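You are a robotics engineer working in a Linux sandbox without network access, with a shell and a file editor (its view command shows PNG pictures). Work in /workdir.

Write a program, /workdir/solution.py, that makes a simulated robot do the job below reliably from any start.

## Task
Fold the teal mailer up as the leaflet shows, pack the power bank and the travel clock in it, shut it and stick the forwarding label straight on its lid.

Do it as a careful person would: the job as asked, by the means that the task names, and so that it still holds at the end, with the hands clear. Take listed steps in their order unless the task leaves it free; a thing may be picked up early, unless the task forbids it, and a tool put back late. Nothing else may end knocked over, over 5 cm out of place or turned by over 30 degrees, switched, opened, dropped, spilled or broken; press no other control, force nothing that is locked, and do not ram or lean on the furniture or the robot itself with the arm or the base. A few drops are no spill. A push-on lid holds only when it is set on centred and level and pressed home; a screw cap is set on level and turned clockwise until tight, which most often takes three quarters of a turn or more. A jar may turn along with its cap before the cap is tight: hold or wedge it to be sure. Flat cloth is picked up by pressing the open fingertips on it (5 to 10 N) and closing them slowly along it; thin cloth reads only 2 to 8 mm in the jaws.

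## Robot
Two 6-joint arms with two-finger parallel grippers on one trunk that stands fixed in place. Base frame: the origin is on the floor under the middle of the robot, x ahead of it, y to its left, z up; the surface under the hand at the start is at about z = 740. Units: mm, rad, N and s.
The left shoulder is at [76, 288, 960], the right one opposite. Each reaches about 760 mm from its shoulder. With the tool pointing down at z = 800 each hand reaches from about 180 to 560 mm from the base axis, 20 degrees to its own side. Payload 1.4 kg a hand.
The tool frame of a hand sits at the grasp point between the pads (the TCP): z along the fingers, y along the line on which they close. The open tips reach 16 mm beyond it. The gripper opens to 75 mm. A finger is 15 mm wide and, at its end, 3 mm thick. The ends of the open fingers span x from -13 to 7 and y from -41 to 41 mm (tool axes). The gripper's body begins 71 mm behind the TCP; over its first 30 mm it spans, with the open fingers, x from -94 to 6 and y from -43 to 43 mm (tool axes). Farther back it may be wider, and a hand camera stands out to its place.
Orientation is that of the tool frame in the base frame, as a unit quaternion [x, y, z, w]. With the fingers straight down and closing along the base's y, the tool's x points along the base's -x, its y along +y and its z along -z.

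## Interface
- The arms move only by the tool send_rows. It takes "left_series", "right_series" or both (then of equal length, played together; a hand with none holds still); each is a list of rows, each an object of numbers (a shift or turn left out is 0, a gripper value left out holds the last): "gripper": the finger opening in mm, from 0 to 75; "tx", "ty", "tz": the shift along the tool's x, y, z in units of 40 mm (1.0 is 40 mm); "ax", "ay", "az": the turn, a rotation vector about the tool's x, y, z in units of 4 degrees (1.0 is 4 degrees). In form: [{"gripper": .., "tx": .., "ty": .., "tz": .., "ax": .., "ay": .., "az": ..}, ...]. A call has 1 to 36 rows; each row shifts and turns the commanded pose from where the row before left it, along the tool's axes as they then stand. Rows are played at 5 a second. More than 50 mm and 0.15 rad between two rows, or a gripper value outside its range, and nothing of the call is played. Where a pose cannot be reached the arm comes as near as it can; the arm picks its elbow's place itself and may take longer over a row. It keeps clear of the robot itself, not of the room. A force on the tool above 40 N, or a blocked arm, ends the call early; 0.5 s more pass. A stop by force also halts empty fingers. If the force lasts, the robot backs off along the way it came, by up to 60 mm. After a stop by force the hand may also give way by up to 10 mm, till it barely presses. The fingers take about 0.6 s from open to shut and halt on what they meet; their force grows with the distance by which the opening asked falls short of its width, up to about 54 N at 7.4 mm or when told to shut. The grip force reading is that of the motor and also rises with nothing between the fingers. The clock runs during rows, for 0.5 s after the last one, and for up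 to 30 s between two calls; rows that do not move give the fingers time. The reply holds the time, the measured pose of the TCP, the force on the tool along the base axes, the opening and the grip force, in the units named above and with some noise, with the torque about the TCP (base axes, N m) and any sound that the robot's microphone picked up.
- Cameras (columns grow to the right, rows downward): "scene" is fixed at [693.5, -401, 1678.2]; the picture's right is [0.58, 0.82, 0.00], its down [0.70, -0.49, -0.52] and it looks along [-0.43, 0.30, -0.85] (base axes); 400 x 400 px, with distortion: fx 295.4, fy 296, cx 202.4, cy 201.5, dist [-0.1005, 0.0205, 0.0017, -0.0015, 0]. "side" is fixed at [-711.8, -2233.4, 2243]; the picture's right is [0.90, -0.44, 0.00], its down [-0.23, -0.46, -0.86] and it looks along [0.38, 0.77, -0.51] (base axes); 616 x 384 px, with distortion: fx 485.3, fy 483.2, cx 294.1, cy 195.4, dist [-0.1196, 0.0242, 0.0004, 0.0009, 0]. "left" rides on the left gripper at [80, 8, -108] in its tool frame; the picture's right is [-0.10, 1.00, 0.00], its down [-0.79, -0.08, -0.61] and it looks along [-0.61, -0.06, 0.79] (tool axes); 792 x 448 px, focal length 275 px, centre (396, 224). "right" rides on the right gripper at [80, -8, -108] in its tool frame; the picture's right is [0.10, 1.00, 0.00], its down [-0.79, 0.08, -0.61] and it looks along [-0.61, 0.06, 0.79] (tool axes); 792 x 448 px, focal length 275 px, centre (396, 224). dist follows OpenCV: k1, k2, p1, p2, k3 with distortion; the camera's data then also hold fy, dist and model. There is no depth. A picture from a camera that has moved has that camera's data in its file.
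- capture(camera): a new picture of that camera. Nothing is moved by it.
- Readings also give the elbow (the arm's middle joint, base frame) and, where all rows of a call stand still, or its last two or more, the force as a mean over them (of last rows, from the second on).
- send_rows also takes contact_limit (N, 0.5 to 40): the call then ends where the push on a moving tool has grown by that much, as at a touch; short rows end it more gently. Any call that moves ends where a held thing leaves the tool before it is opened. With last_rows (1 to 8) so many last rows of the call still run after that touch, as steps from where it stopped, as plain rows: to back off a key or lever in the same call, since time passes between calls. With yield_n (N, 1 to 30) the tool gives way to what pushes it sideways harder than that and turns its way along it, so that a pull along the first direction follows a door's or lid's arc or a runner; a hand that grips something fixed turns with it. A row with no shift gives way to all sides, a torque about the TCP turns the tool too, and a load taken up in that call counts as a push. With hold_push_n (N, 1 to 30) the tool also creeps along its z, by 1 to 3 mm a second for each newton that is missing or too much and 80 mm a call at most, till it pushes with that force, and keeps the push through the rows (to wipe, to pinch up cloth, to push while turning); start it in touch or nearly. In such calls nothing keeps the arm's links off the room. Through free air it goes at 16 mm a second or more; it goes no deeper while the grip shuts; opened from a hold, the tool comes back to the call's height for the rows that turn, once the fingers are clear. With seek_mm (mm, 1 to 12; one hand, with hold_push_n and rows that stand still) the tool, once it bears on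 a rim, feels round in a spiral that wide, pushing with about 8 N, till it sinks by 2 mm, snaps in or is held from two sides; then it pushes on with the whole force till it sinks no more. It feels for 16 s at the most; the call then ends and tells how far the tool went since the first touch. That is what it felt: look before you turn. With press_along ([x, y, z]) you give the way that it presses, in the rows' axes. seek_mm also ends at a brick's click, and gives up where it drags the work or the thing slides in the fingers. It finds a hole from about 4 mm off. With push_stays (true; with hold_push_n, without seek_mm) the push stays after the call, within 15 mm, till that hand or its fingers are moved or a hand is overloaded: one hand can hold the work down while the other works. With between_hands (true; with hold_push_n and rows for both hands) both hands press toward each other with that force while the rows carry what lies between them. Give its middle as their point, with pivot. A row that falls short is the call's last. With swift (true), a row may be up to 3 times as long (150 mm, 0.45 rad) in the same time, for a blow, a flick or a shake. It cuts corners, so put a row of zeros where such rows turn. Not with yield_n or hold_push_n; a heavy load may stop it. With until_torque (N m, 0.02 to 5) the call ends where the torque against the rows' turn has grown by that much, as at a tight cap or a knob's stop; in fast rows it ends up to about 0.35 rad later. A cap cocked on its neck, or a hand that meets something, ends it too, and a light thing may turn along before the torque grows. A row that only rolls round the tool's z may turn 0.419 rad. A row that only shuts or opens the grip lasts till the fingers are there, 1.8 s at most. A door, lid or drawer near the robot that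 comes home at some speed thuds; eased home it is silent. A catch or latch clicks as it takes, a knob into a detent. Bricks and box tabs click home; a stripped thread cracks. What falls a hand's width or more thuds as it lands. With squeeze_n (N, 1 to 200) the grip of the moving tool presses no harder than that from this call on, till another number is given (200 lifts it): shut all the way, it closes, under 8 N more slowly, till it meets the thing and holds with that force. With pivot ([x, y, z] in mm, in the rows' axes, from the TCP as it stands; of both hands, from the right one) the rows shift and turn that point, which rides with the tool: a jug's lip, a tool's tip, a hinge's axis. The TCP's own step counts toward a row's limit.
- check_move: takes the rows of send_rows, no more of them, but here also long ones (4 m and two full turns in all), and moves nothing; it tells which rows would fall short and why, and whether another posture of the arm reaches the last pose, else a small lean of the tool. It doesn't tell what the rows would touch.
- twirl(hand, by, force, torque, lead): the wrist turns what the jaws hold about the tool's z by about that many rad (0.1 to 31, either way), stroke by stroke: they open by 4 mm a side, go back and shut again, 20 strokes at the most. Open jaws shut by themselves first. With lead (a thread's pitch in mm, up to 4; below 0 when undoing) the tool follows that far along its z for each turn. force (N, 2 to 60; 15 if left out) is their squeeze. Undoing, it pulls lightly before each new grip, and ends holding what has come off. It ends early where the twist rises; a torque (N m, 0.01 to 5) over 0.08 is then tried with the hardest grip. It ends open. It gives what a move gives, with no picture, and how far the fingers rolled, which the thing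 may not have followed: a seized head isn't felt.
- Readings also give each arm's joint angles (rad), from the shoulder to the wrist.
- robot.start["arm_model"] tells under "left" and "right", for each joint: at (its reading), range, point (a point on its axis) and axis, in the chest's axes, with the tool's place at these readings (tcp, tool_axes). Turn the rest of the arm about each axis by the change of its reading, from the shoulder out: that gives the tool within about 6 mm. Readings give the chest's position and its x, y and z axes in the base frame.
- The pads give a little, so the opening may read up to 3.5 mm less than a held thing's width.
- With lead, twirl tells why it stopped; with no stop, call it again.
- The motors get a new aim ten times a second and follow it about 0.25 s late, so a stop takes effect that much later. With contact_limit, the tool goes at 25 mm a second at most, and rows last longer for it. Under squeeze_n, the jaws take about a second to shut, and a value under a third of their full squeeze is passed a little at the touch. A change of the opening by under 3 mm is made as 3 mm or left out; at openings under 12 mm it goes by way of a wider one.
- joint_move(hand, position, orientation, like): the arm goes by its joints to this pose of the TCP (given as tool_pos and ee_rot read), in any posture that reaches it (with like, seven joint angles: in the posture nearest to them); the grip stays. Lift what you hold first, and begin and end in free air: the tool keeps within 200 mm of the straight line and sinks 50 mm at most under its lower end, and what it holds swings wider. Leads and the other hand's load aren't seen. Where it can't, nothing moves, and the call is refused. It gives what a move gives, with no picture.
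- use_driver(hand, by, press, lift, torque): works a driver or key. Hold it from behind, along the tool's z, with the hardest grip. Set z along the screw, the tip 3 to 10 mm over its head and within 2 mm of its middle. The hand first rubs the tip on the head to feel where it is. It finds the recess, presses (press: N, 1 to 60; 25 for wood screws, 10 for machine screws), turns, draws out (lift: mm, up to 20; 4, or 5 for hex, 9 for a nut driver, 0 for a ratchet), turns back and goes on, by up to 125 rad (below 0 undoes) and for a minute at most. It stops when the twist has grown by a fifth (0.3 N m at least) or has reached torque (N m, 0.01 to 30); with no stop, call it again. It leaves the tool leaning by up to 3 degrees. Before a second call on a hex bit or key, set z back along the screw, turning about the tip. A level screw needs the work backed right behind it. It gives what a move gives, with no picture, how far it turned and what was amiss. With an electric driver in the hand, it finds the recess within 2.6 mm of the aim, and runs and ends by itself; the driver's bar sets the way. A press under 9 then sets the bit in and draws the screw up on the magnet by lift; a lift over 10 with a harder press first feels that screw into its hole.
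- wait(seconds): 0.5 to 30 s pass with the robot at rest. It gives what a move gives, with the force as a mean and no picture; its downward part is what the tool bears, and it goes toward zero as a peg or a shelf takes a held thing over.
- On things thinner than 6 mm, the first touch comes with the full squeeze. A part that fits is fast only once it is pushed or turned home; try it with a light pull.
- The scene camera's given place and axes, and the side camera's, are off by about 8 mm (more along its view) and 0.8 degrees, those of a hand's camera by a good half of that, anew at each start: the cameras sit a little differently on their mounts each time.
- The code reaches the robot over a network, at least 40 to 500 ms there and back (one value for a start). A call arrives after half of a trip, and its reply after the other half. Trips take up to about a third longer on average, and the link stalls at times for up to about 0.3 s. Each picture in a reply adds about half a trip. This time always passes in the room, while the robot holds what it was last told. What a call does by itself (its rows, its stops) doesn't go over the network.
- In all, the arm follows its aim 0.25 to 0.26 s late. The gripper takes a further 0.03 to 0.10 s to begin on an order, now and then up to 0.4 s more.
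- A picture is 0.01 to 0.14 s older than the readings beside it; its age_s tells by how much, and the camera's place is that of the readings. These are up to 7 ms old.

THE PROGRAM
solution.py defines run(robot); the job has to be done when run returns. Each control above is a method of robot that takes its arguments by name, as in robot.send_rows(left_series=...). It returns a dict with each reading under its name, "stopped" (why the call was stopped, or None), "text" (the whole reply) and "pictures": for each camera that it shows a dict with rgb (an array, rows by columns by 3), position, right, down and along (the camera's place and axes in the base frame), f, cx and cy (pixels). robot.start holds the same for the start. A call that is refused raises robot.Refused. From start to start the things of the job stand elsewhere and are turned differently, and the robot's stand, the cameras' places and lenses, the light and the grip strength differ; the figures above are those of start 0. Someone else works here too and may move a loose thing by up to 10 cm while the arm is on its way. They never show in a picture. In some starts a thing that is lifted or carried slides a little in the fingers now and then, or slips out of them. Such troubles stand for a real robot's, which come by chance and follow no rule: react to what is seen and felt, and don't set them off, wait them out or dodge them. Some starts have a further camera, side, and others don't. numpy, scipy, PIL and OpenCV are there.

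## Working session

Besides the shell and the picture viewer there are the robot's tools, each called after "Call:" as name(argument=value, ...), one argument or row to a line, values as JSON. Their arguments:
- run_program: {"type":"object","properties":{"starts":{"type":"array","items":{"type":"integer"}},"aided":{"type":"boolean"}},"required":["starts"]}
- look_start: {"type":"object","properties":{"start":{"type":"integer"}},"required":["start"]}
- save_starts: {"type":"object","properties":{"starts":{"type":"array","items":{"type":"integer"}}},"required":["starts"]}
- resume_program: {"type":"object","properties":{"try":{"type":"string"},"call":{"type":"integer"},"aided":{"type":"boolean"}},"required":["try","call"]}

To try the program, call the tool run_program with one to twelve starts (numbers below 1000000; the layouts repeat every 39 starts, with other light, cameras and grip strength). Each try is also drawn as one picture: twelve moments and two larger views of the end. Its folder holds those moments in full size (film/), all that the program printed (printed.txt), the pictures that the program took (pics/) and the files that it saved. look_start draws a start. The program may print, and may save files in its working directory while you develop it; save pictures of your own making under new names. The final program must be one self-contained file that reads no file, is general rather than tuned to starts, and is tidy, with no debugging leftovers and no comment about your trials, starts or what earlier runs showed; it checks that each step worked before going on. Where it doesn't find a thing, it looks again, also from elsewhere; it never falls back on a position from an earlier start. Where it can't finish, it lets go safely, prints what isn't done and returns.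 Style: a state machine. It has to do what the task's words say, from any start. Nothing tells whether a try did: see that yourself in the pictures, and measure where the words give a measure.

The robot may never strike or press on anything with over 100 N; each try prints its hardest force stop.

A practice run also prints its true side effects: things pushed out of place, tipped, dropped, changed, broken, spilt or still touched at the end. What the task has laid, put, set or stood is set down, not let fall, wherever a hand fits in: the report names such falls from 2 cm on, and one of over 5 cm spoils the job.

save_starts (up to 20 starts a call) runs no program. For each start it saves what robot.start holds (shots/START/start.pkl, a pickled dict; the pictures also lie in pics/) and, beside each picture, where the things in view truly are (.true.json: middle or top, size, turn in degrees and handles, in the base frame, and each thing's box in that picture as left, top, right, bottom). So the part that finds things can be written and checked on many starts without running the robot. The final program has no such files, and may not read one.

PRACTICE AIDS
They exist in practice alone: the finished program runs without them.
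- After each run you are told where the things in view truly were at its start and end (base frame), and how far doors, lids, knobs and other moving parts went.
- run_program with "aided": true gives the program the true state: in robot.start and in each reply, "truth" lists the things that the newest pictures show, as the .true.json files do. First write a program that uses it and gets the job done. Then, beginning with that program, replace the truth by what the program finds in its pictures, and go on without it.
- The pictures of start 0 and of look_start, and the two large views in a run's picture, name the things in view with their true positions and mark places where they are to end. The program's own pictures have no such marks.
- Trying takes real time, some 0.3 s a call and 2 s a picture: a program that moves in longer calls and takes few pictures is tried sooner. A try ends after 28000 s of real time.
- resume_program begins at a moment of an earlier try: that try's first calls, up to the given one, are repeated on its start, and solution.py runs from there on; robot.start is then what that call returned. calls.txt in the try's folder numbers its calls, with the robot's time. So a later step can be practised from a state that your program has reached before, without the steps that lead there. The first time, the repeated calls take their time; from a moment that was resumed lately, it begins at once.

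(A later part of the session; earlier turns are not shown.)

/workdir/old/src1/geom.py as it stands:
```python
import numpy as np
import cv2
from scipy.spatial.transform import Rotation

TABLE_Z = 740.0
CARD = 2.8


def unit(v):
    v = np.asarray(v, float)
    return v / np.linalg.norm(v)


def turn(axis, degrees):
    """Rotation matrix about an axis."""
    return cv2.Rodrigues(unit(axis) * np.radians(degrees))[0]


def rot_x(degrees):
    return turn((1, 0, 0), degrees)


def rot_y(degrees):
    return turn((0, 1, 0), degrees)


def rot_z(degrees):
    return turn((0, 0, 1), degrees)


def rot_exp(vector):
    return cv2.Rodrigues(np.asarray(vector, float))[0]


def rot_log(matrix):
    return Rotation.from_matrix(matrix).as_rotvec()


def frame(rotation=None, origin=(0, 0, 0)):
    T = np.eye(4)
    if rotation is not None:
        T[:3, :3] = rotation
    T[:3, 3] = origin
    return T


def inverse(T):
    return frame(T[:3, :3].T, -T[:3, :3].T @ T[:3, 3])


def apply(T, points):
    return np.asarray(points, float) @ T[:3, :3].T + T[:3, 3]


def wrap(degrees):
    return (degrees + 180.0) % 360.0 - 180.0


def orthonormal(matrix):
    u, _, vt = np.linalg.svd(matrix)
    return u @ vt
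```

```bash
cd /workdir; ls; cat PARTS; wc -l src/*.py exp.py
```

```text
PARTS
build.sh
dry.py
exp.py
last.sh
old
pics
pics.py
runs
shots
solution.py
src
start0
tmp
geom kin model edges estimate body motion plan strokes
   54 src/body.py
  244 src/dev.py
   66 src/edges.py
  193 src/estimate.py
  139 src/geom.py
  141 src/kin.py
  105 src/lab.py
   39 src/lab2.py
  144 src/model.py
  158 src/motion.py
  187 src/plan.py
  290 src/strokes.py
   63 exp.py
 1823 total
```

```bash
cd /workdir; cat exp.py; cat build.sh; cat dry.py
```

```text
def pokes(ear):
    al = 1 if ear in ('back_earR', 'front_earL') else -1
    return [Family(poke_stroke(ear, 40, 2.2, 156), up=(1, -1), along=[al * 90], lean=(20, 32, 45, 58), twist=range(0, 360, 30), first=(-35, -20, -5), last=(15, 30, 45))]
CL = [Family(clamp_stroke('front'), side=(1, -1), lean=(-15, 0, 15, 30), along=(-40, -20, 0, 20, 40))]

def low(ear, end=152):
    al = 1 if ear in ('back_earR', 'front_earL') else -1
    return [Family(poke_stroke(ear, 40, 2.2, end, .5), up=[al], along=[al * 76, al * 82], lean=(35, 45, 55), twist=range(0, 360, 30), first=(-20, -5, 10), last=(15, 30))]

def fixed(st): return [Family(st.family.build, **{k: list(v) for k, v in st.values.items()})]

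def roll(L, end, hold, nudge=True):
    s = 1 if end == 'R' else -1; name = 'outer' + end
    sh = L.belief.shape.copy(); L.belief.expect('back', 88, 1)
    w, h = L.pair([Family(roll_stroke(end), side=(1, -1), lean=(10, 20, 30), along=(-15, 0, 15), first=[35])], hold)
    L.belief.expect('back', sh[2], 1); L.clamp(h); L.shift(press=5); L.upright(89, 5)
    if nudge: L.nudge(L.choose(Family(nudge_stroke(end, upright=104), lean=(20, 35, 50, 60), slope=(50, 65, 80, 90), twist=range(0, 360, 30)), hands=[w.hand]))
    L.tilt(s, 8)
    near = w.legs['near']; L.travel(w.hand, L.belief.box() @ near.poses[0], 4); L.leg(w, 'near', part=slice(1, 2), rest=1)
    L.rig.move(w.hand, L.belief.box() @ near.poses[1] @ frame(None, (0, 0, 30)), step=6, rest=2)
    L.shift(press=7); L.leg(w, 'up', part=slice(0, 5), step=8); L.probe('up', w, name); L.look(w.hand, 3, 1); L.extra['roll'] = w.values; L.save('up' + end)
    L.leg(w, 'up', part=slice(5, 8), step=8); L.probe('up', w, name)
    offset = L.follow(w, 'over', name); L.save('over' + end)
    for i in range(3): L.leg(w, 'down', part=slice(i, i + 1), step=5, rest=1); L.probe('down', w, name)
    L.leg(w, 'shut', step=4, rest=2, squeeze_n=20); L.probe('shut', w, name)
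    L.rig.grip(w.hand, 0, squeeze_n=30, rest=5); L.probe('shut', w, name)
    T = L.arms[w.hand].tool; L.rig.grip(w.hand, 20, rest=1); L.rig.move(w.hand, frame(None, 16 * UP) @ T, rest=1); L.rig.grip(w.hand, 0, squeeze_n=7, rest=6); L.probe('light', w, name)
    L.rig.move(w.hand, [T] * 2, forces=-10 * UP, step=3, rest=2); L.probe('slid', w, name); L.rig.move(w.hand, [T] * 2, rest=1)
    L.rig.grip(w.hand, 30, squeeze_n=200); L.probe('open', w, name); L.leg(w, 'leave'); L.look(w.hand, 2, .5); L.state('rolled'); L.home(w.hand)
    L.unclamp(); L.home(h.hand); L.sync(h.hand); L.state('free'); L.save('rolled' + end)

def WP(e): return [Family(poke_stroke('wing'+e,40,3.5,160),up=[SIGN[e]],along=[SIGN[e]*172],lean=(20,35,50,65),twist=range(0,360,30),first=(-35,-20,-5),last=(15,30,45,70))]
def SC(*ends): return [Family(clamp_stroke('outer'+e),side=(1,-1),lean=(15,30,45),along=(-25,0,25)) for e in ends]
TK=[Family(tuck_stroke(),side=(1,-1),lean=(-30,-15,0,15,30),along=(-25,0,25),slope=(20,35),back=(15,30,45))]
CAP=[Family(cap_stroke(),side=(1,-1),lean=(-30,-15,0,15,30),along=(-25,0,25))]

def pack(L, name, x):
    t = L.robot.truth[name]; half = np.array(t['size']) / 2; del L.planner.blocks[name]
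    put = L.choose(Family(thing_stroke(frame(None, (x, 4, 1.4)), half, 8), facing=(1, -1), lean=(30, 35), tilt=[-np.sign(x) * 10], skew=[0], along=[0]), hands=['right']); h = put.hand
    for _ in range(5):
        t = L.robot.truth[name]; pose = inverse(L.belief.box()) @ frame(rot_z(t['yaw']), (t['centre'][0] - 2, t['centre'][1] + 1, 740))
        try: take = L.choose(Family(thing_stroke(pose, half), facing=(1, -1), lean=put.values['lean'], tilt=(0, 5, -5), skew=(0, 10, -10), along=[0]), hands=[h])
        except Setback:
            goal = inverse(L.belief.box()) @ frame(rot_z(t['yaw'] + 35), (t['centre'][0] - 120, t['centre'][1] - 30, 740))
            c = L.choose(Family(coax_stroke(pose, half, goal), facing=range(0, 360, 15), lean=(0, 15, 30, 45, 60)), hands=[h])
            near = c.legs['near']; L.travel(h, L.belief.box() @ near.poses[0], near.openings[0]); L.leg(c, 'near', part=slice(1, 2), rest=1); L.rig.settle(h, L.belief.box() @ near.poses[1], near.point); L.robot.capture(camera=h)
            if np.linalg.norm(np.array(L.robot.truth[name]['centre']) - t['centre']) > 3: continue
            L.leg(c, 'press', step=5, rest=2); L.leg(c, 'slide', step=10, rest=2); L.leg(c, 'leave'); L.robot.capture(camera=h); L.say(t, L.robot.truth[name]); continue
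        near = take.legs['near']; L.travel(h, L.belief.box() @ near.poses[0], near.openings[0])
        L.leg(take, 'near', part=slice(1, 2), rest=1); L.rig.settle(h, L.belief.box() @ near.poses[1], near.point); L.robot.capture(camera=h)
        if np.linalg.norm(np.array(L.robot.truth[name]['centre']) - t['centre']) < 3: break
    L.leg(take, 'in', step=8, rest=2); L.rig.settle(h, L.belief.box() @ take.legs['in'].poses[0], near.point)
    L.say('gripped', L.rig.grip(h, 0, squeeze_n=25, rest=6)); L.robot.capture(camera=h)
    L.leg(take, 'near', part=slice(None, None, -1), openings=0, rest=1); L.robot.capture(camera=h); L.say(L.arms[h].width, L.robot.now.get(name))
    near = put.legs['near']; L.travel(h, frame(None, 25 * UP) @ L.belief.box() @ near.poses[0], 0); L.look(h, 2, .5)
    L.leg(put, 'near', openings=0, rest=1); L.rig.settle(h, L.belief.box() @ near.poses[1], near.point); L.probe('over', put, 'outerR')
    L.leg(put, 'in', openings=0, step=5, rest=2); L.probe('down', put, 'outerR'); L.say(L.robot.now.get(name))
    L.rig.grip(h, near.openings[0], squeeze_n=200); L.leg(put, 'near', part=slice(None, None, -1), rest=1); L.robot.capture(camera=h); L.say(L.robot.now.get(name))

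def trial(robot):
    L = Lab(robot, '/workdir/runs/070_start34/ck_rolledL.pkl')
    pack(L, 'power bank', -30); pack(L, 'travel clock', 27); L.home('right'); L.look('right', 2, .5); L.state('packed')
    L.robot.truth.pop('power bank'); L.robot.truth.pop('travel clock'); L.save('packed')
#!/bin/bash
# usage: build.sh [extra parts in src/]; PARTS + dev + extras + exp.py
cd /workdir; for p in $(cat PARTS) dev "$@"; do cat src/$p.py; done > solution.py; cat exp.py >> solution.py
"""Kinematic dry run of solution.py: catches crashes and unreachable poses."""
import sys,os,pickle,runpy,numpy as np
os.makedirs('/workdir/tmp/dry',exist_ok=True);os.chdir('/workdir/tmp/dry')
S=runpy.run_path('/workdir/solution.py');G=S['run'].__globals__
Rotation=G['Rotation'];N=sys.argv[1] if len(sys.argv)>1 else '3'
class Fake:
    class Refused(Exception):pass
    def __init__(s):
        s.start=pickle.load(open(f'/workdir/shots/{N}/start.pkl','rb'));s.arms=None
        import json
        s.start['truth']=json.load(open(f'/workdir/shots/{N}/pics/000_scene.true.json'))['things'];s.pics=s.start['pictures']
    def link(s):
        if s.arms is None:
            import gc
            rig=[o for o in gc.get_objects() if type(o).__name__=='Rig'][0]
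            s.rig=rig;s.arms=rig.arms;s.q={h:a.q.copy() for h,a in s.arms.items()};s.w={h:a.width for h,a in s.arms.items()};s.clock=0
    def reply(s):
        r=dict(s.start);r['pictures']={};r['stopped']=None;r['text']='';r['clock']=s.clock;r['truth']=[]
        for h,a in s.arms.items():
            T=a.chain.forward(s.q[h])[0];r[h+'_tool_pos']=T[:3,3];r[h+'_ee_rot']=Rotation.from_matrix(T[:3,:3]).as_quat()
            r[h+'_joint angles']=np.insert(s.q[h],2,0);r[h+'_grip_width']=s.w[h]
        return r
    def send_rows(s,**kw):
        s.link()
        for h,a in s.arms.items():
            rows=kw.get(h+'_series')
            if not rows:continue
            assert len(rows)<=36
            for r in rows:
                assert 40*np.linalg.norm([r.get(k,0) for k in('tx','ty','tz')])<=50 and np.radians(4*np.linalg.norm([r.get(k,0) for k in('ax','ay','az')]))<=.15
                if 'gripper' in r: s.w[h]=max(r['gripper'],2)
            s.q[h]=a.q_command-np.clip(a.q_command-s.q[h],-a.FRICTION,a.FRICTION);n=len(rows)
        s.clock+=.7+.2*n
        return s.reply()
    def wait(s,seconds): s.link();s.clock+=seconds;return s.reply()
    def check_move(s,**kw): return {'text':''}
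    def capture(s,camera):
        s.link();p=dict(s.pics[camera]);p['rgb']=np.zeros_like(p['rgb'])
        if camera in s.arms:
            a=s.arms[camera];C=a.chain.forward(s.q[camera])[0]@a.model.mount
            p.update(position=C[:3,3],right=C[:3,0],down=C[:3,1],along=C[:3,2])
        return {'pictures':{camera:p},'truth':[],'text':''}
f=Fake()
try: S['run'](f);print('dry done, clock',round(getattr(f,'clock',0)))
finally: os.system('grep -e chose -e pair -e Error -e Setback -e line dev.txt')
```

```bash
cd /workdir; cat src/geom.py src/kin.py src/model.py
```

```text
import itertools
import re

import cv2
import numpy as np
from scipy.sparse import csgraph, csr_matrix
from scipy.spatial.transform import Rotation

TABLE_Z = 740.0
CARD = 2.8
HANDS = ('left', 'right')
SIDE = {'left': 1, 'right': -1}
OTHER = {'left': 'right', 'right': 'left'}
X, Y, UP = np.eye(3)


class Setback(Exception):
    """A step did not come out as it should."""


# ---------------------------------------------------------------- frames (4 x 4, singly or stacked)

def unit(v):
    v = np.asarray(v, float)
    return v / np.linalg.norm(v, axis=-1, keepdims=True)


def cross(a, b):
    a, b = np.asarray(a, float), np.asarray(b, float)
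    return a[..., [1, 2, 0]] * b[..., [2, 0, 1]] - a[..., [2, 0, 1]] * b[..., [1, 2, 0]]


def turn(axis, degrees):
    """Rotation matrices about axes."""
    skew = cross(np.eye(3), unit(axis)[..., None, :])
    angle = np.radians(degrees)[..., None, None]
    return np.eye(3) + np.sin(angle) * skew + (1 - np.cos(angle)) * (skew @ skew)


def rot_x(degrees):
    return turn(X, degrees)


def rot_y(degrees):
    return turn(Y, degrees)


def rot_z(degrees):
    return turn(UP, degrees)


def rot_exp(vector):
    return cv2.Rodrigues(np.asarray(vector, float))[0]


def rot_log(matrix):
    return Rotation.from_matrix(matrix).as_rotvec()


def frame(rotation=None, origin=(0, 0, 0)):
    rotation, origin = np.eye(3) if rotation is None else rotation, np.asarray(origin, float)
    T = np.zeros(np.broadcast_shapes(rotation.shape[:-2], origin.shape[:-1]) + (4, 4))
    T[..., :3, :3], T[..., :3, 3], T[..., 3, 3] = rotation, origin, 1
    return T


def rotate(R, vectors):
    return (R @ np.asarray(vectors, float)[..., None])[..., 0]


def inverse(T):
    R = np.swapaxes(T[..., :3, :3], -1, -2)
    return frame(R, -rotate(R, T[..., :3, 3]))


def apply(T, points):
    if T.ndim == 2:
        return np.asarray(points, float) @ T[:3, :3].T + T[:3, 3]
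    return rotate(T[..., :3, :3], points) + T[..., :3, 3]


def placed(R, place, point):
    """The frame with axes R that has its own point at a given place."""
    return frame(R, np.asarray(place, float) - rotate(R, point))


def pointing(along, camera_side):
    """Tool axes with the fingers along one direction and the camera toward another."""
    z = unit(along)
    y = unit(cross(z, camera_side))
    return np.stack(np.broadcast_arrays(cross(y, z), y, z), -1)


def vectors(x, y, z):
    return np.stack(np.broadcast_arrays(x, y, z), -1).astype(float)


def sin(degrees):
    return np.sin(np.radians(degrees))


def cos(degrees):
    return np.cos(np.radians(degrees))


def heading(vector):
    return np.degrees(np.arctan2(vector[..., 1], vector[..., 0]))


def wrap(degrees):
    return (degrees + 180.0) % 360.0 - 180.0


def orthonormal(matrix):
    u, _, vt = np.linalg.svd(matrix)
    return u @ vt


def blend(A, B, t, point=(0, 0, 0)):
    """A frame part way from A to B; the given tool point goes in a straight line."""
    R = A[:3, :3] @ rot_exp(t * rot_log(A[:3, :3].T @ B[:3, :3]))
    return placed(R, (1 - t) * apply(A, point) + t * apply(B, point), point)


def apart(A, B, point=(0, 0, 0)):
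    """Distance (mm) and angle (degrees) between two frames."""
    angle = np.degrees(np.linalg.norm(rot_log(A[:3, :3].T @ B[:3, :3])))
    return np.linalg.norm(apply(A, point) - apply(B, point)), angle


def densify(start, goals, step, angle=5.0, point=(0, 0, 0)):
    """Frames, one a row, that lead from start through the goals."""
    path = []
    for goal in goals:
        distance, twist = apart(start, goal, point)
        count = max(1, int(np.ceil(max(distance / step, twist / angle) - 1e-6)))
        path += [blend(start, goal, (i + 1) / count, point) for i in range(count)]
        start = goal


# ---------------------------------------------------------------- arm kinematics

JOINTS = [0, 1, 3, 4, 5, 6]
DOWN = np.diag([-1.0, 1.0, -1.0])
WRIST = np.array([-43.9, 0.0, -166.0])


class Chain:
    """The nominal chain of one arm, as the motors' readings describe it."""
    SHOULDER, UPPER, FOREARM, CROOK, KNUCKLE = 20.0, 264.0, 244.9, 60.0, 74.1

    def __init__(self, model, chest, side):
        self.side = side
        self.at = np.array(model['at'])[JOINTS]
        self.limits = np.array(model['range'])[JOINTS]
        self.points = apply(chest, np.array(model['point'])[JOINTS])
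        self.axes = unit(np.array(model['axis'])[JOINTS] @ chest[:3, :3].T)
        self.tool = chest @ frame(orthonormal(np.array(model['tool_axes']).T), model['tcp'])
        self.foot = np.r_[self.points[0, :2], self.points[1, 2]]

    def forward(self, q):
        """Tool frame, joint points and joint axes."""
        turns = turn(self.axes, np.degrees(q - self.at))
        R, t = np.eye(3), np.zeros(3)
        points, axes = np.empty((2,) + q.shape + (3,))
        for i in range(6):
            points[..., i, :], axes[..., i, :] = R @ self.points[i] + t, R @ self.axes[i]
            R = R @ turns[..., i, :, :]
            t = points[..., i, :] - R @ self.points[i]
        return frame(R, t) @ self.tool, points, axes

    def guess(self, goal):
        """Joint angles for tool frames in closed form, and how far the arm could still stretch (mm)."""
        x, z = goal[..., :3, 0], goal[..., :3, 2]
        wrist = apply(goal, WRIST) - self.foot
        swing = heading(wrist)
        radial, lateral = vectors(cos(swing), sin(swing), 0), vectors(-sin(swing), cos(swing), 0)
        pitch = np.arctan2((z * radial).sum(-1), z[..., 2]) % (2 * np.pi)
        tilt = np.arcsin(np.clip((z * lateral).sum(-1), -1, 1))
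        out = (wrist * radial).sum(-1) - self.SHOULDER - self.KNUCKLE * np.sin(pitch)
        up = wrist[..., 2] - self.KNUCKLE * np.cos(pitch)
        span, lower = np.hypot(out, up), np.hypot(self.FOREARM, self.CROOK)
        elbow = np.arccos(np.clip((span ** 2 - self.UPPER ** 2 - lower ** 2) / (2 * self.UPPER * lower), -1, 1))
        shoulder = np.arctan2(out, up) - np.arctan2(lower * np.sin(elbow), self.UPPER + lower * np.cos(elbow))
        elbow = elbow + np.arctan2(self.CROOK, self.FOREARM)
        unrolled = np.cos(pitch)[..., None] * radial - np.sin(pitch)[..., None] * UP
        roll = np.arctan2((cross(unrolled, x) * z).sum(-1), (unrolled * x).sum(-1))
        q = [-self.side * np.radians(swing), shoulder, elbow, pitch - shoulder - elbow,
             np.pi / 2 + self.side * tilt, -self.side * roll]
        return np.stack(q, -1), self.UPPER + lower - span

    def refine(self, goal, q):
        """Joint angles for tool frames, from angles that are nearly right."""
        for _ in range(3):
            T, points, axes = self.forward(q)
            twist = cross(np.swapaxes(T[..., :3, :3], -1, -2), np.swapaxes(goal[..., :3, :3], -1, -2)).sum(-2) / 2
            error = np.concatenate([goal[..., :3, 3] - T[..., :3, 3], 200 * twist], -1)
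            J = np.concatenate([cross(axes, T[..., None, :3, 3] - points), 200 * axes], -1)
            q = q + np.linalg.solve(J @ np.swapaxes(J, -1, -2) + 20 * np.eye(6), J @ error[..., None])[..., 0]
        return q


def camera_mount(side):
    """The hand camera's nominal frame in the tool frame; side is +1 for the left hand."""
    axes = [[-0.0975 * side, 0.9952, 0], [-0.7867, -0.077 * side, -0.6125], [-0.6095, -0.06 * side, 0.7905]]
    return frame(orthonormal(np.array(axes).T), [80, 7.9 * side, -107.8])


class ArmModel:
    """Where the tool and its camera truly are, given the motors' angles and the arm's error terms.

    The terms: base shift and tilt (6), joint zeros (6), sag per unit load (6), play (6), camera mount (6).
    """
    SIZE = 30
    MEAN = np.r_[0, 0, -2, 0, -0.5, 0, np.zeros(6), 0, 0.03, 0.21, 0.46, 0.45, 0,
                 -0.17, -0.06, -0.02, 0, -0.08, -0.02, np.zeros(6)]
    SPREAD = np.r_[3, 3, 5, 0.6, 0.6, 0.3, 2.5, 1.5, 1.5, 3, 2, 2, 0.01, 0.05, 0.1, 0.25, 0.25, 0.01,
                   np.full(6, 0.06), 4, 4, 9, 0.5, 0.5, 0.5]
    MASSES = np.triu(np.tile([1.3, 1.0, 0.45, 0.4, 0.7], (6, 1)), -1)
    STIFFNESS = np.array([55, 70, 70, 22, 12, 12.0])
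    SHUNNED = np.array([0, 0, 0, 0, 6, 0])

    def __init__(self, chain):
        self.chain = chain
        self.mount = camera_mount(chain.side)
        self.terms = self.MEAN.copy()

    def load(self, q):
        """Gravity's torque on each joint (N m), from rough link masses."""
        T, points, axes = self.chain.forward(q)
        hand = apply(T, (-40, 0, -100))[..., None, :]
        centres = np.concatenate([(points[..., 1:5, :] + points[..., 2:6, :]) / 2, hand], -2)
        lever = self.MASSES @ centres - self.MASSES.sum(1)[:, None] * points
        return 0.00981 * cross(lever, axes)[..., 2] - (0, 8, 5, 0, 0, 0)

    def base(self, terms):
        return placed(rot_exp(np.radians(terms[3:6])), self.chain.points[0] + terms[:3], self.chain.points[0])

    def bend(self, terms, load, lean):
        return np.radians(terms[6:12] + terms[12:18] * load + terms[18:24] * lean)

    def links(self, q, lean=0.0):
        """The true tool frame, joint points and joint axes."""
        base = self.base(self.terms)
        T, points, axes = self.chain.forward(q + self.bend(self.terms, self.load(q), lean))
        return base @ T, apply(base, points), axes @ base[:3, :3].T

    def true_mount(self, terms):
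        return self.mount @ frame(rot_exp(np.radians(terms[27:30])), terms[24:27])

    def camera(self, terms, q, load, lean):
        """The camera's frame, and its shift and turn (base axes) per unit of each term."""
        base = self.base(terms)
        T, points, axes = self.chain.forward(q + self.bend(terms, load, lean))
        C = base @ T @ self.true_mount(terms)
        points, axes = apply(base, points), axes @ base[:3, :3].T

        def turns(about, through):
            return np.radians(np.r_[cross(about, C[:3, 3] - through).T, about.T])
        joints = turns(axes, points)
        return C, np.c_[np.eye(6, 3), turns(np.eye(3), points[0]), joints, joints * load, joints * lean,
                        np.r_[C[:3, :3], np.zeros((3, 3))], turns(C[:3, :3].T, C[:3, 3])]

    def solve(self, goal, exact=True):
        """Motor angles that bring the tool truly to these frames, and the margin to the arm's limits (degrees)."""
        goal = inverse(self.base(self.terms)) @ goal
        links, stretch = self.chain.guess(goal)
        q = links - self.bend(self.terms, 0.0, 0.0)
        if exact:
            q = self.chain.refine(goal, links) - self.bend(self.terms, self.load(q), 0.0)
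        return q, np.minimum(self.spare(q), (stretch - 8) / 2)

    def spare(self, q):
        return (np.degrees(np.minimum(q - self.chain.limits[:, 0], self.chain.limits[:, 1] - q)) - self.SHUNNED).min(-1)

    def strain(self, q, force, point):
        """How far the soft joints must be urged beyond their angles to bear with a force at a tool point."""
        T, points, axes = self.chain.forward(q)
        return rotate(cross(axes, apply(T, point)[..., None, :] - points), force) / 1000 / self.STIFFNESS


# ---------------------------------------------------------------- the mailer's shape
#
# Box frame: origin in the middle of the floor panel, in the card's middle plane; x along the long side
# (+x is the side named R), +y toward the lid, z up. Outlines are given as they lie in the flat blank.

FLOOR_X, FLOOR_Y = 88.2, 56.5
WALL = 63.0
EAR_X, WING_X = 85.0, 77.0
SIGN = {'R': 1, 'L': -1}
TOP_X, INNER_X, INNER_END = 151.2, 158.2, 217.0
LID_Y, TUCK_Y, TUCK_END, FRONT_END = 119.5, 229.0, 286.0, 117.3


def arc(x, y, radius, start, end, count):
    return [(x + radius * np.cos(a), y + radius * np.sin(a)) for a in np.radians(np.linspace(start, end, count))]


def mirrored(half):
    return half + [(-x, y) for x, y in half[::-1]]


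def blank_panels():
    """name: (parent, point on the crease, crease axis, outline)."""
    panels = {
        'floor': (None, (0, 0), (1, 0), mirrored([(FLOOR_X, -FLOOR_Y), (FLOOR_X, FLOOR_Y)])),
        'front': ('floor', (0, -FLOOR_Y), (-1, 0),
                  mirrored(arc(0, -FRONT_END, 10.5, 67, 0, 3) + [(EAR_X, -FRONT_END), (EAR_X, -FLOOR_Y)])),
        'back': ('floor', (0, FLOOR_Y), (1, 0), mirrored([(EAR_X, FLOOR_Y), (EAR_X, LID_Y)])),
        'lid': ('back', (0, LID_Y), (1, 0), mirrored([(WING_X, LID_Y), (WING_X, TUCK_Y)])),
        'tuck': ('lid', (0, TUCK_Y), (1, 0), mirrored([(72, TUCK_Y)] + arc(50, TUCK_END - 22, 22, 0, 90, 5))),
    }
    ear = [(EAR_X, 59.5), (133, 59.5), (135.6, 62), (135.6, 100.3), (112, 113.9), (EAR_X, 116)]
    wing = [(WING_X, 122.5), (88, 124), (102, 132), (118.5, 149.5), (130, 168), (130, 203), (WING_X, 222)]
    for side, s in (('R', 1), ('L', -1)):
        def sided(points):
            return [(s * x, y) for x, y in points]
        for name, parent, crease, outline in (
                ('front_ear', 'front', EAR_X, [(x, -y) for x, y in ear]),
                ('back_ear', 'back', EAR_X, ear),
                ('wing', 'lid', WING_X, wing),
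                ('outer', 'floor', FLOOR_X, [(FLOOR_X, -57), (TOP_X, -57), (TOP_X, 57), (FLOOR_X, 57)]),
                ('top', 'outer' + side, TOP_X, [(TOP_X, -53.2), (INNER_X, -53.2), (INNER_X, 53.2), (TOP_X, 53.2)]),
                ('inner', 'top' + side, INNER_X, [(INNER_X, -53.2), (INNER_END, -50), (INNER_END, 50), (INNER_X, 53.2)])):
            panels[name + side] = (parent, (s * crease, 0), (0, -s), sided(outline))
    return panels


class Blank:
    """Panels and creases of the mailer. A shape is an array of crease angles in degrees, one a panel."""

    def __init__(self):
        panels = blank_panels()
        self.names = list(panels)
        self.index = {name: i for i, name in enumerate(self.names)}
        self.parent = [self.index.get(p[0], -1) for p in panels.values()]
        self.pivot = np.array([(*p[1], 0) for p in panels.values()], float)
        self.axis = np.array([(*p[2], 0) for p in panels.values()], float)
        self.outlines = [self.anticlockwise(np.array(p[3], float)) for p in panels.values()]
        self.count = len(self.names)
        self.carries = np.eye(self.count, dtype=bool)
        for i in range(1, self.count):
            self.carries[:, i] |= self.carries[:, self.parent[i]]
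        self.chart = np.full((960, 960), -1, np.int8)
        for i, outline in enumerate(self.outlines):
            cv2.fillPoly(self.chart, [np.round(self.to_chart(outline) * 16).astype(np.int32)], i, shift=4)
        self.distances = np.array([self.distance_map(outline) for outline in self.outlines])
        self.sample_edges()

    @staticmethod
    def anticlockwise(outline):
        following = np.roll(outline, -1, 0)
        area = (outline[:, 0] * following[:, 1] - outline[:, 1] * following[:, 0]).sum()
        return outline if area > 0 else outline[::-1]

    @staticmethod
    def distance_map(outline):
        image = np.ones((700, 700), np.uint8)
        cv2.fillPoly(image, [np.round((outline + (350, 280)) * 16).astype(np.int32)], 0, shift=4)
        return cv2.distanceTransform(image, cv2.DIST_L2, 5)

    @staticmethod
    def to_chart(points):
        return (points + (240, 160)) * 2

    def panel_at(self, points):
        """The panel that holds each point of the flat blank, or -1."""
        cell = np.clip(np.round(self.to_chart(points)), 0, 959).astype(int)
        return self.chart[cell[..., 1], cell[..., 0]]

    def sample_edges(self, spacing=4.0):
        points, along, owner = [], [], []
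        for i, outline in enumerate(self.outlines):
            for a, b in zip(outline, np.roll(outline, -1, 0)):
                length = np.linalg.norm(b - a)
                count = int(round(length / spacing)) if length > 7.5 else 0
                for t in (np.arange(count) + 0.5) / max(count, 1):
                    points.append((*(a + (b - a) * t), 0))
                    along.append((*(b - a) / length, 0))
                    owner.append(i)
        self.edge, self.along, self.owner = np.array(points), np.array(along), np.array(owner)
        self.outward = np.c_[self.along[:, 1], -self.along[:, 0], self.along[:, 2]]
        self.neighbour = self.panel_at((self.edge + 0.9 * self.outward)[:, :2])

    def frames(self, shape):
        """For each panel, the transform from flat-blank coordinates to the box frame."""
        out = placed(turn(self.axis, shape), self.pivot, self.pivot)
        out[..., 0, :, :] = np.eye(4)
        for i in range(1, self.count):
            out[..., i, :, :] = out[..., self.parent[i], :, :] @ out[..., i, :, :]
        return out

    def changed(self, shape, **angles):
        """A shape, or a series of them, with some creases at other angles."""
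        out = np.tile(shape, np.broadcast_shapes(*map(np.shape, angles.values())) + (1,))
        for name, angle in angles.items():
            out[..., self.index[name]] = angle
        return out

    def crease(self, name, shape):
        """A panel's crease as a frame: x out along the unfolded panel, z the way it folds."""
        i = self.index[name]
        axes = np.c_[cross(UP, self.axis[i]), -self.axis[i], UP]
        return self.frames(shape)[..., self.parent[i], :, :] @ frame(axes, self.pivot[i])

    def gaps(self, frames, points):
        """Distance from points (.., n, 3) to each panel (.., panel, n)."""
        local = (points[..., None, :, :] - frames[..., None, :3, 3]) @ frames[..., :3, :3]
        cell = np.clip(np.round(local[..., :2] + (350, 280)), 0, 699).astype(int)
        beside = self.distances[np.arange(self.count)[:, None], cell[..., 1], cell[..., 0]]
        return np.hypot(beside, local[..., 2]) - CARD / 2

    def cast(self, frames, eye, targets):
        """Per panel, the fraction of the way from the eye to each target at which it is hit (inf: missed)."""
        R, t = frames[:, :3, :3], frames[:, :3, 3]
        origin = np.einsum('kji,kj->ki', R, eye - t)
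        rays = (targets - eye) @ R
        depth = -origin[:, 2:] / np.where(np.abs(rays[..., 2]) < 1e-6, 1e-6, rays[..., 2])
        hit = self.panel_at(origin[:, None, :2] + depth[..., None] * rays[..., :2])
        return np.where((hit == np.arange(self.count)[:, None]) & (depth > 0), depth, np.inf)


BLANK = Blank()
```

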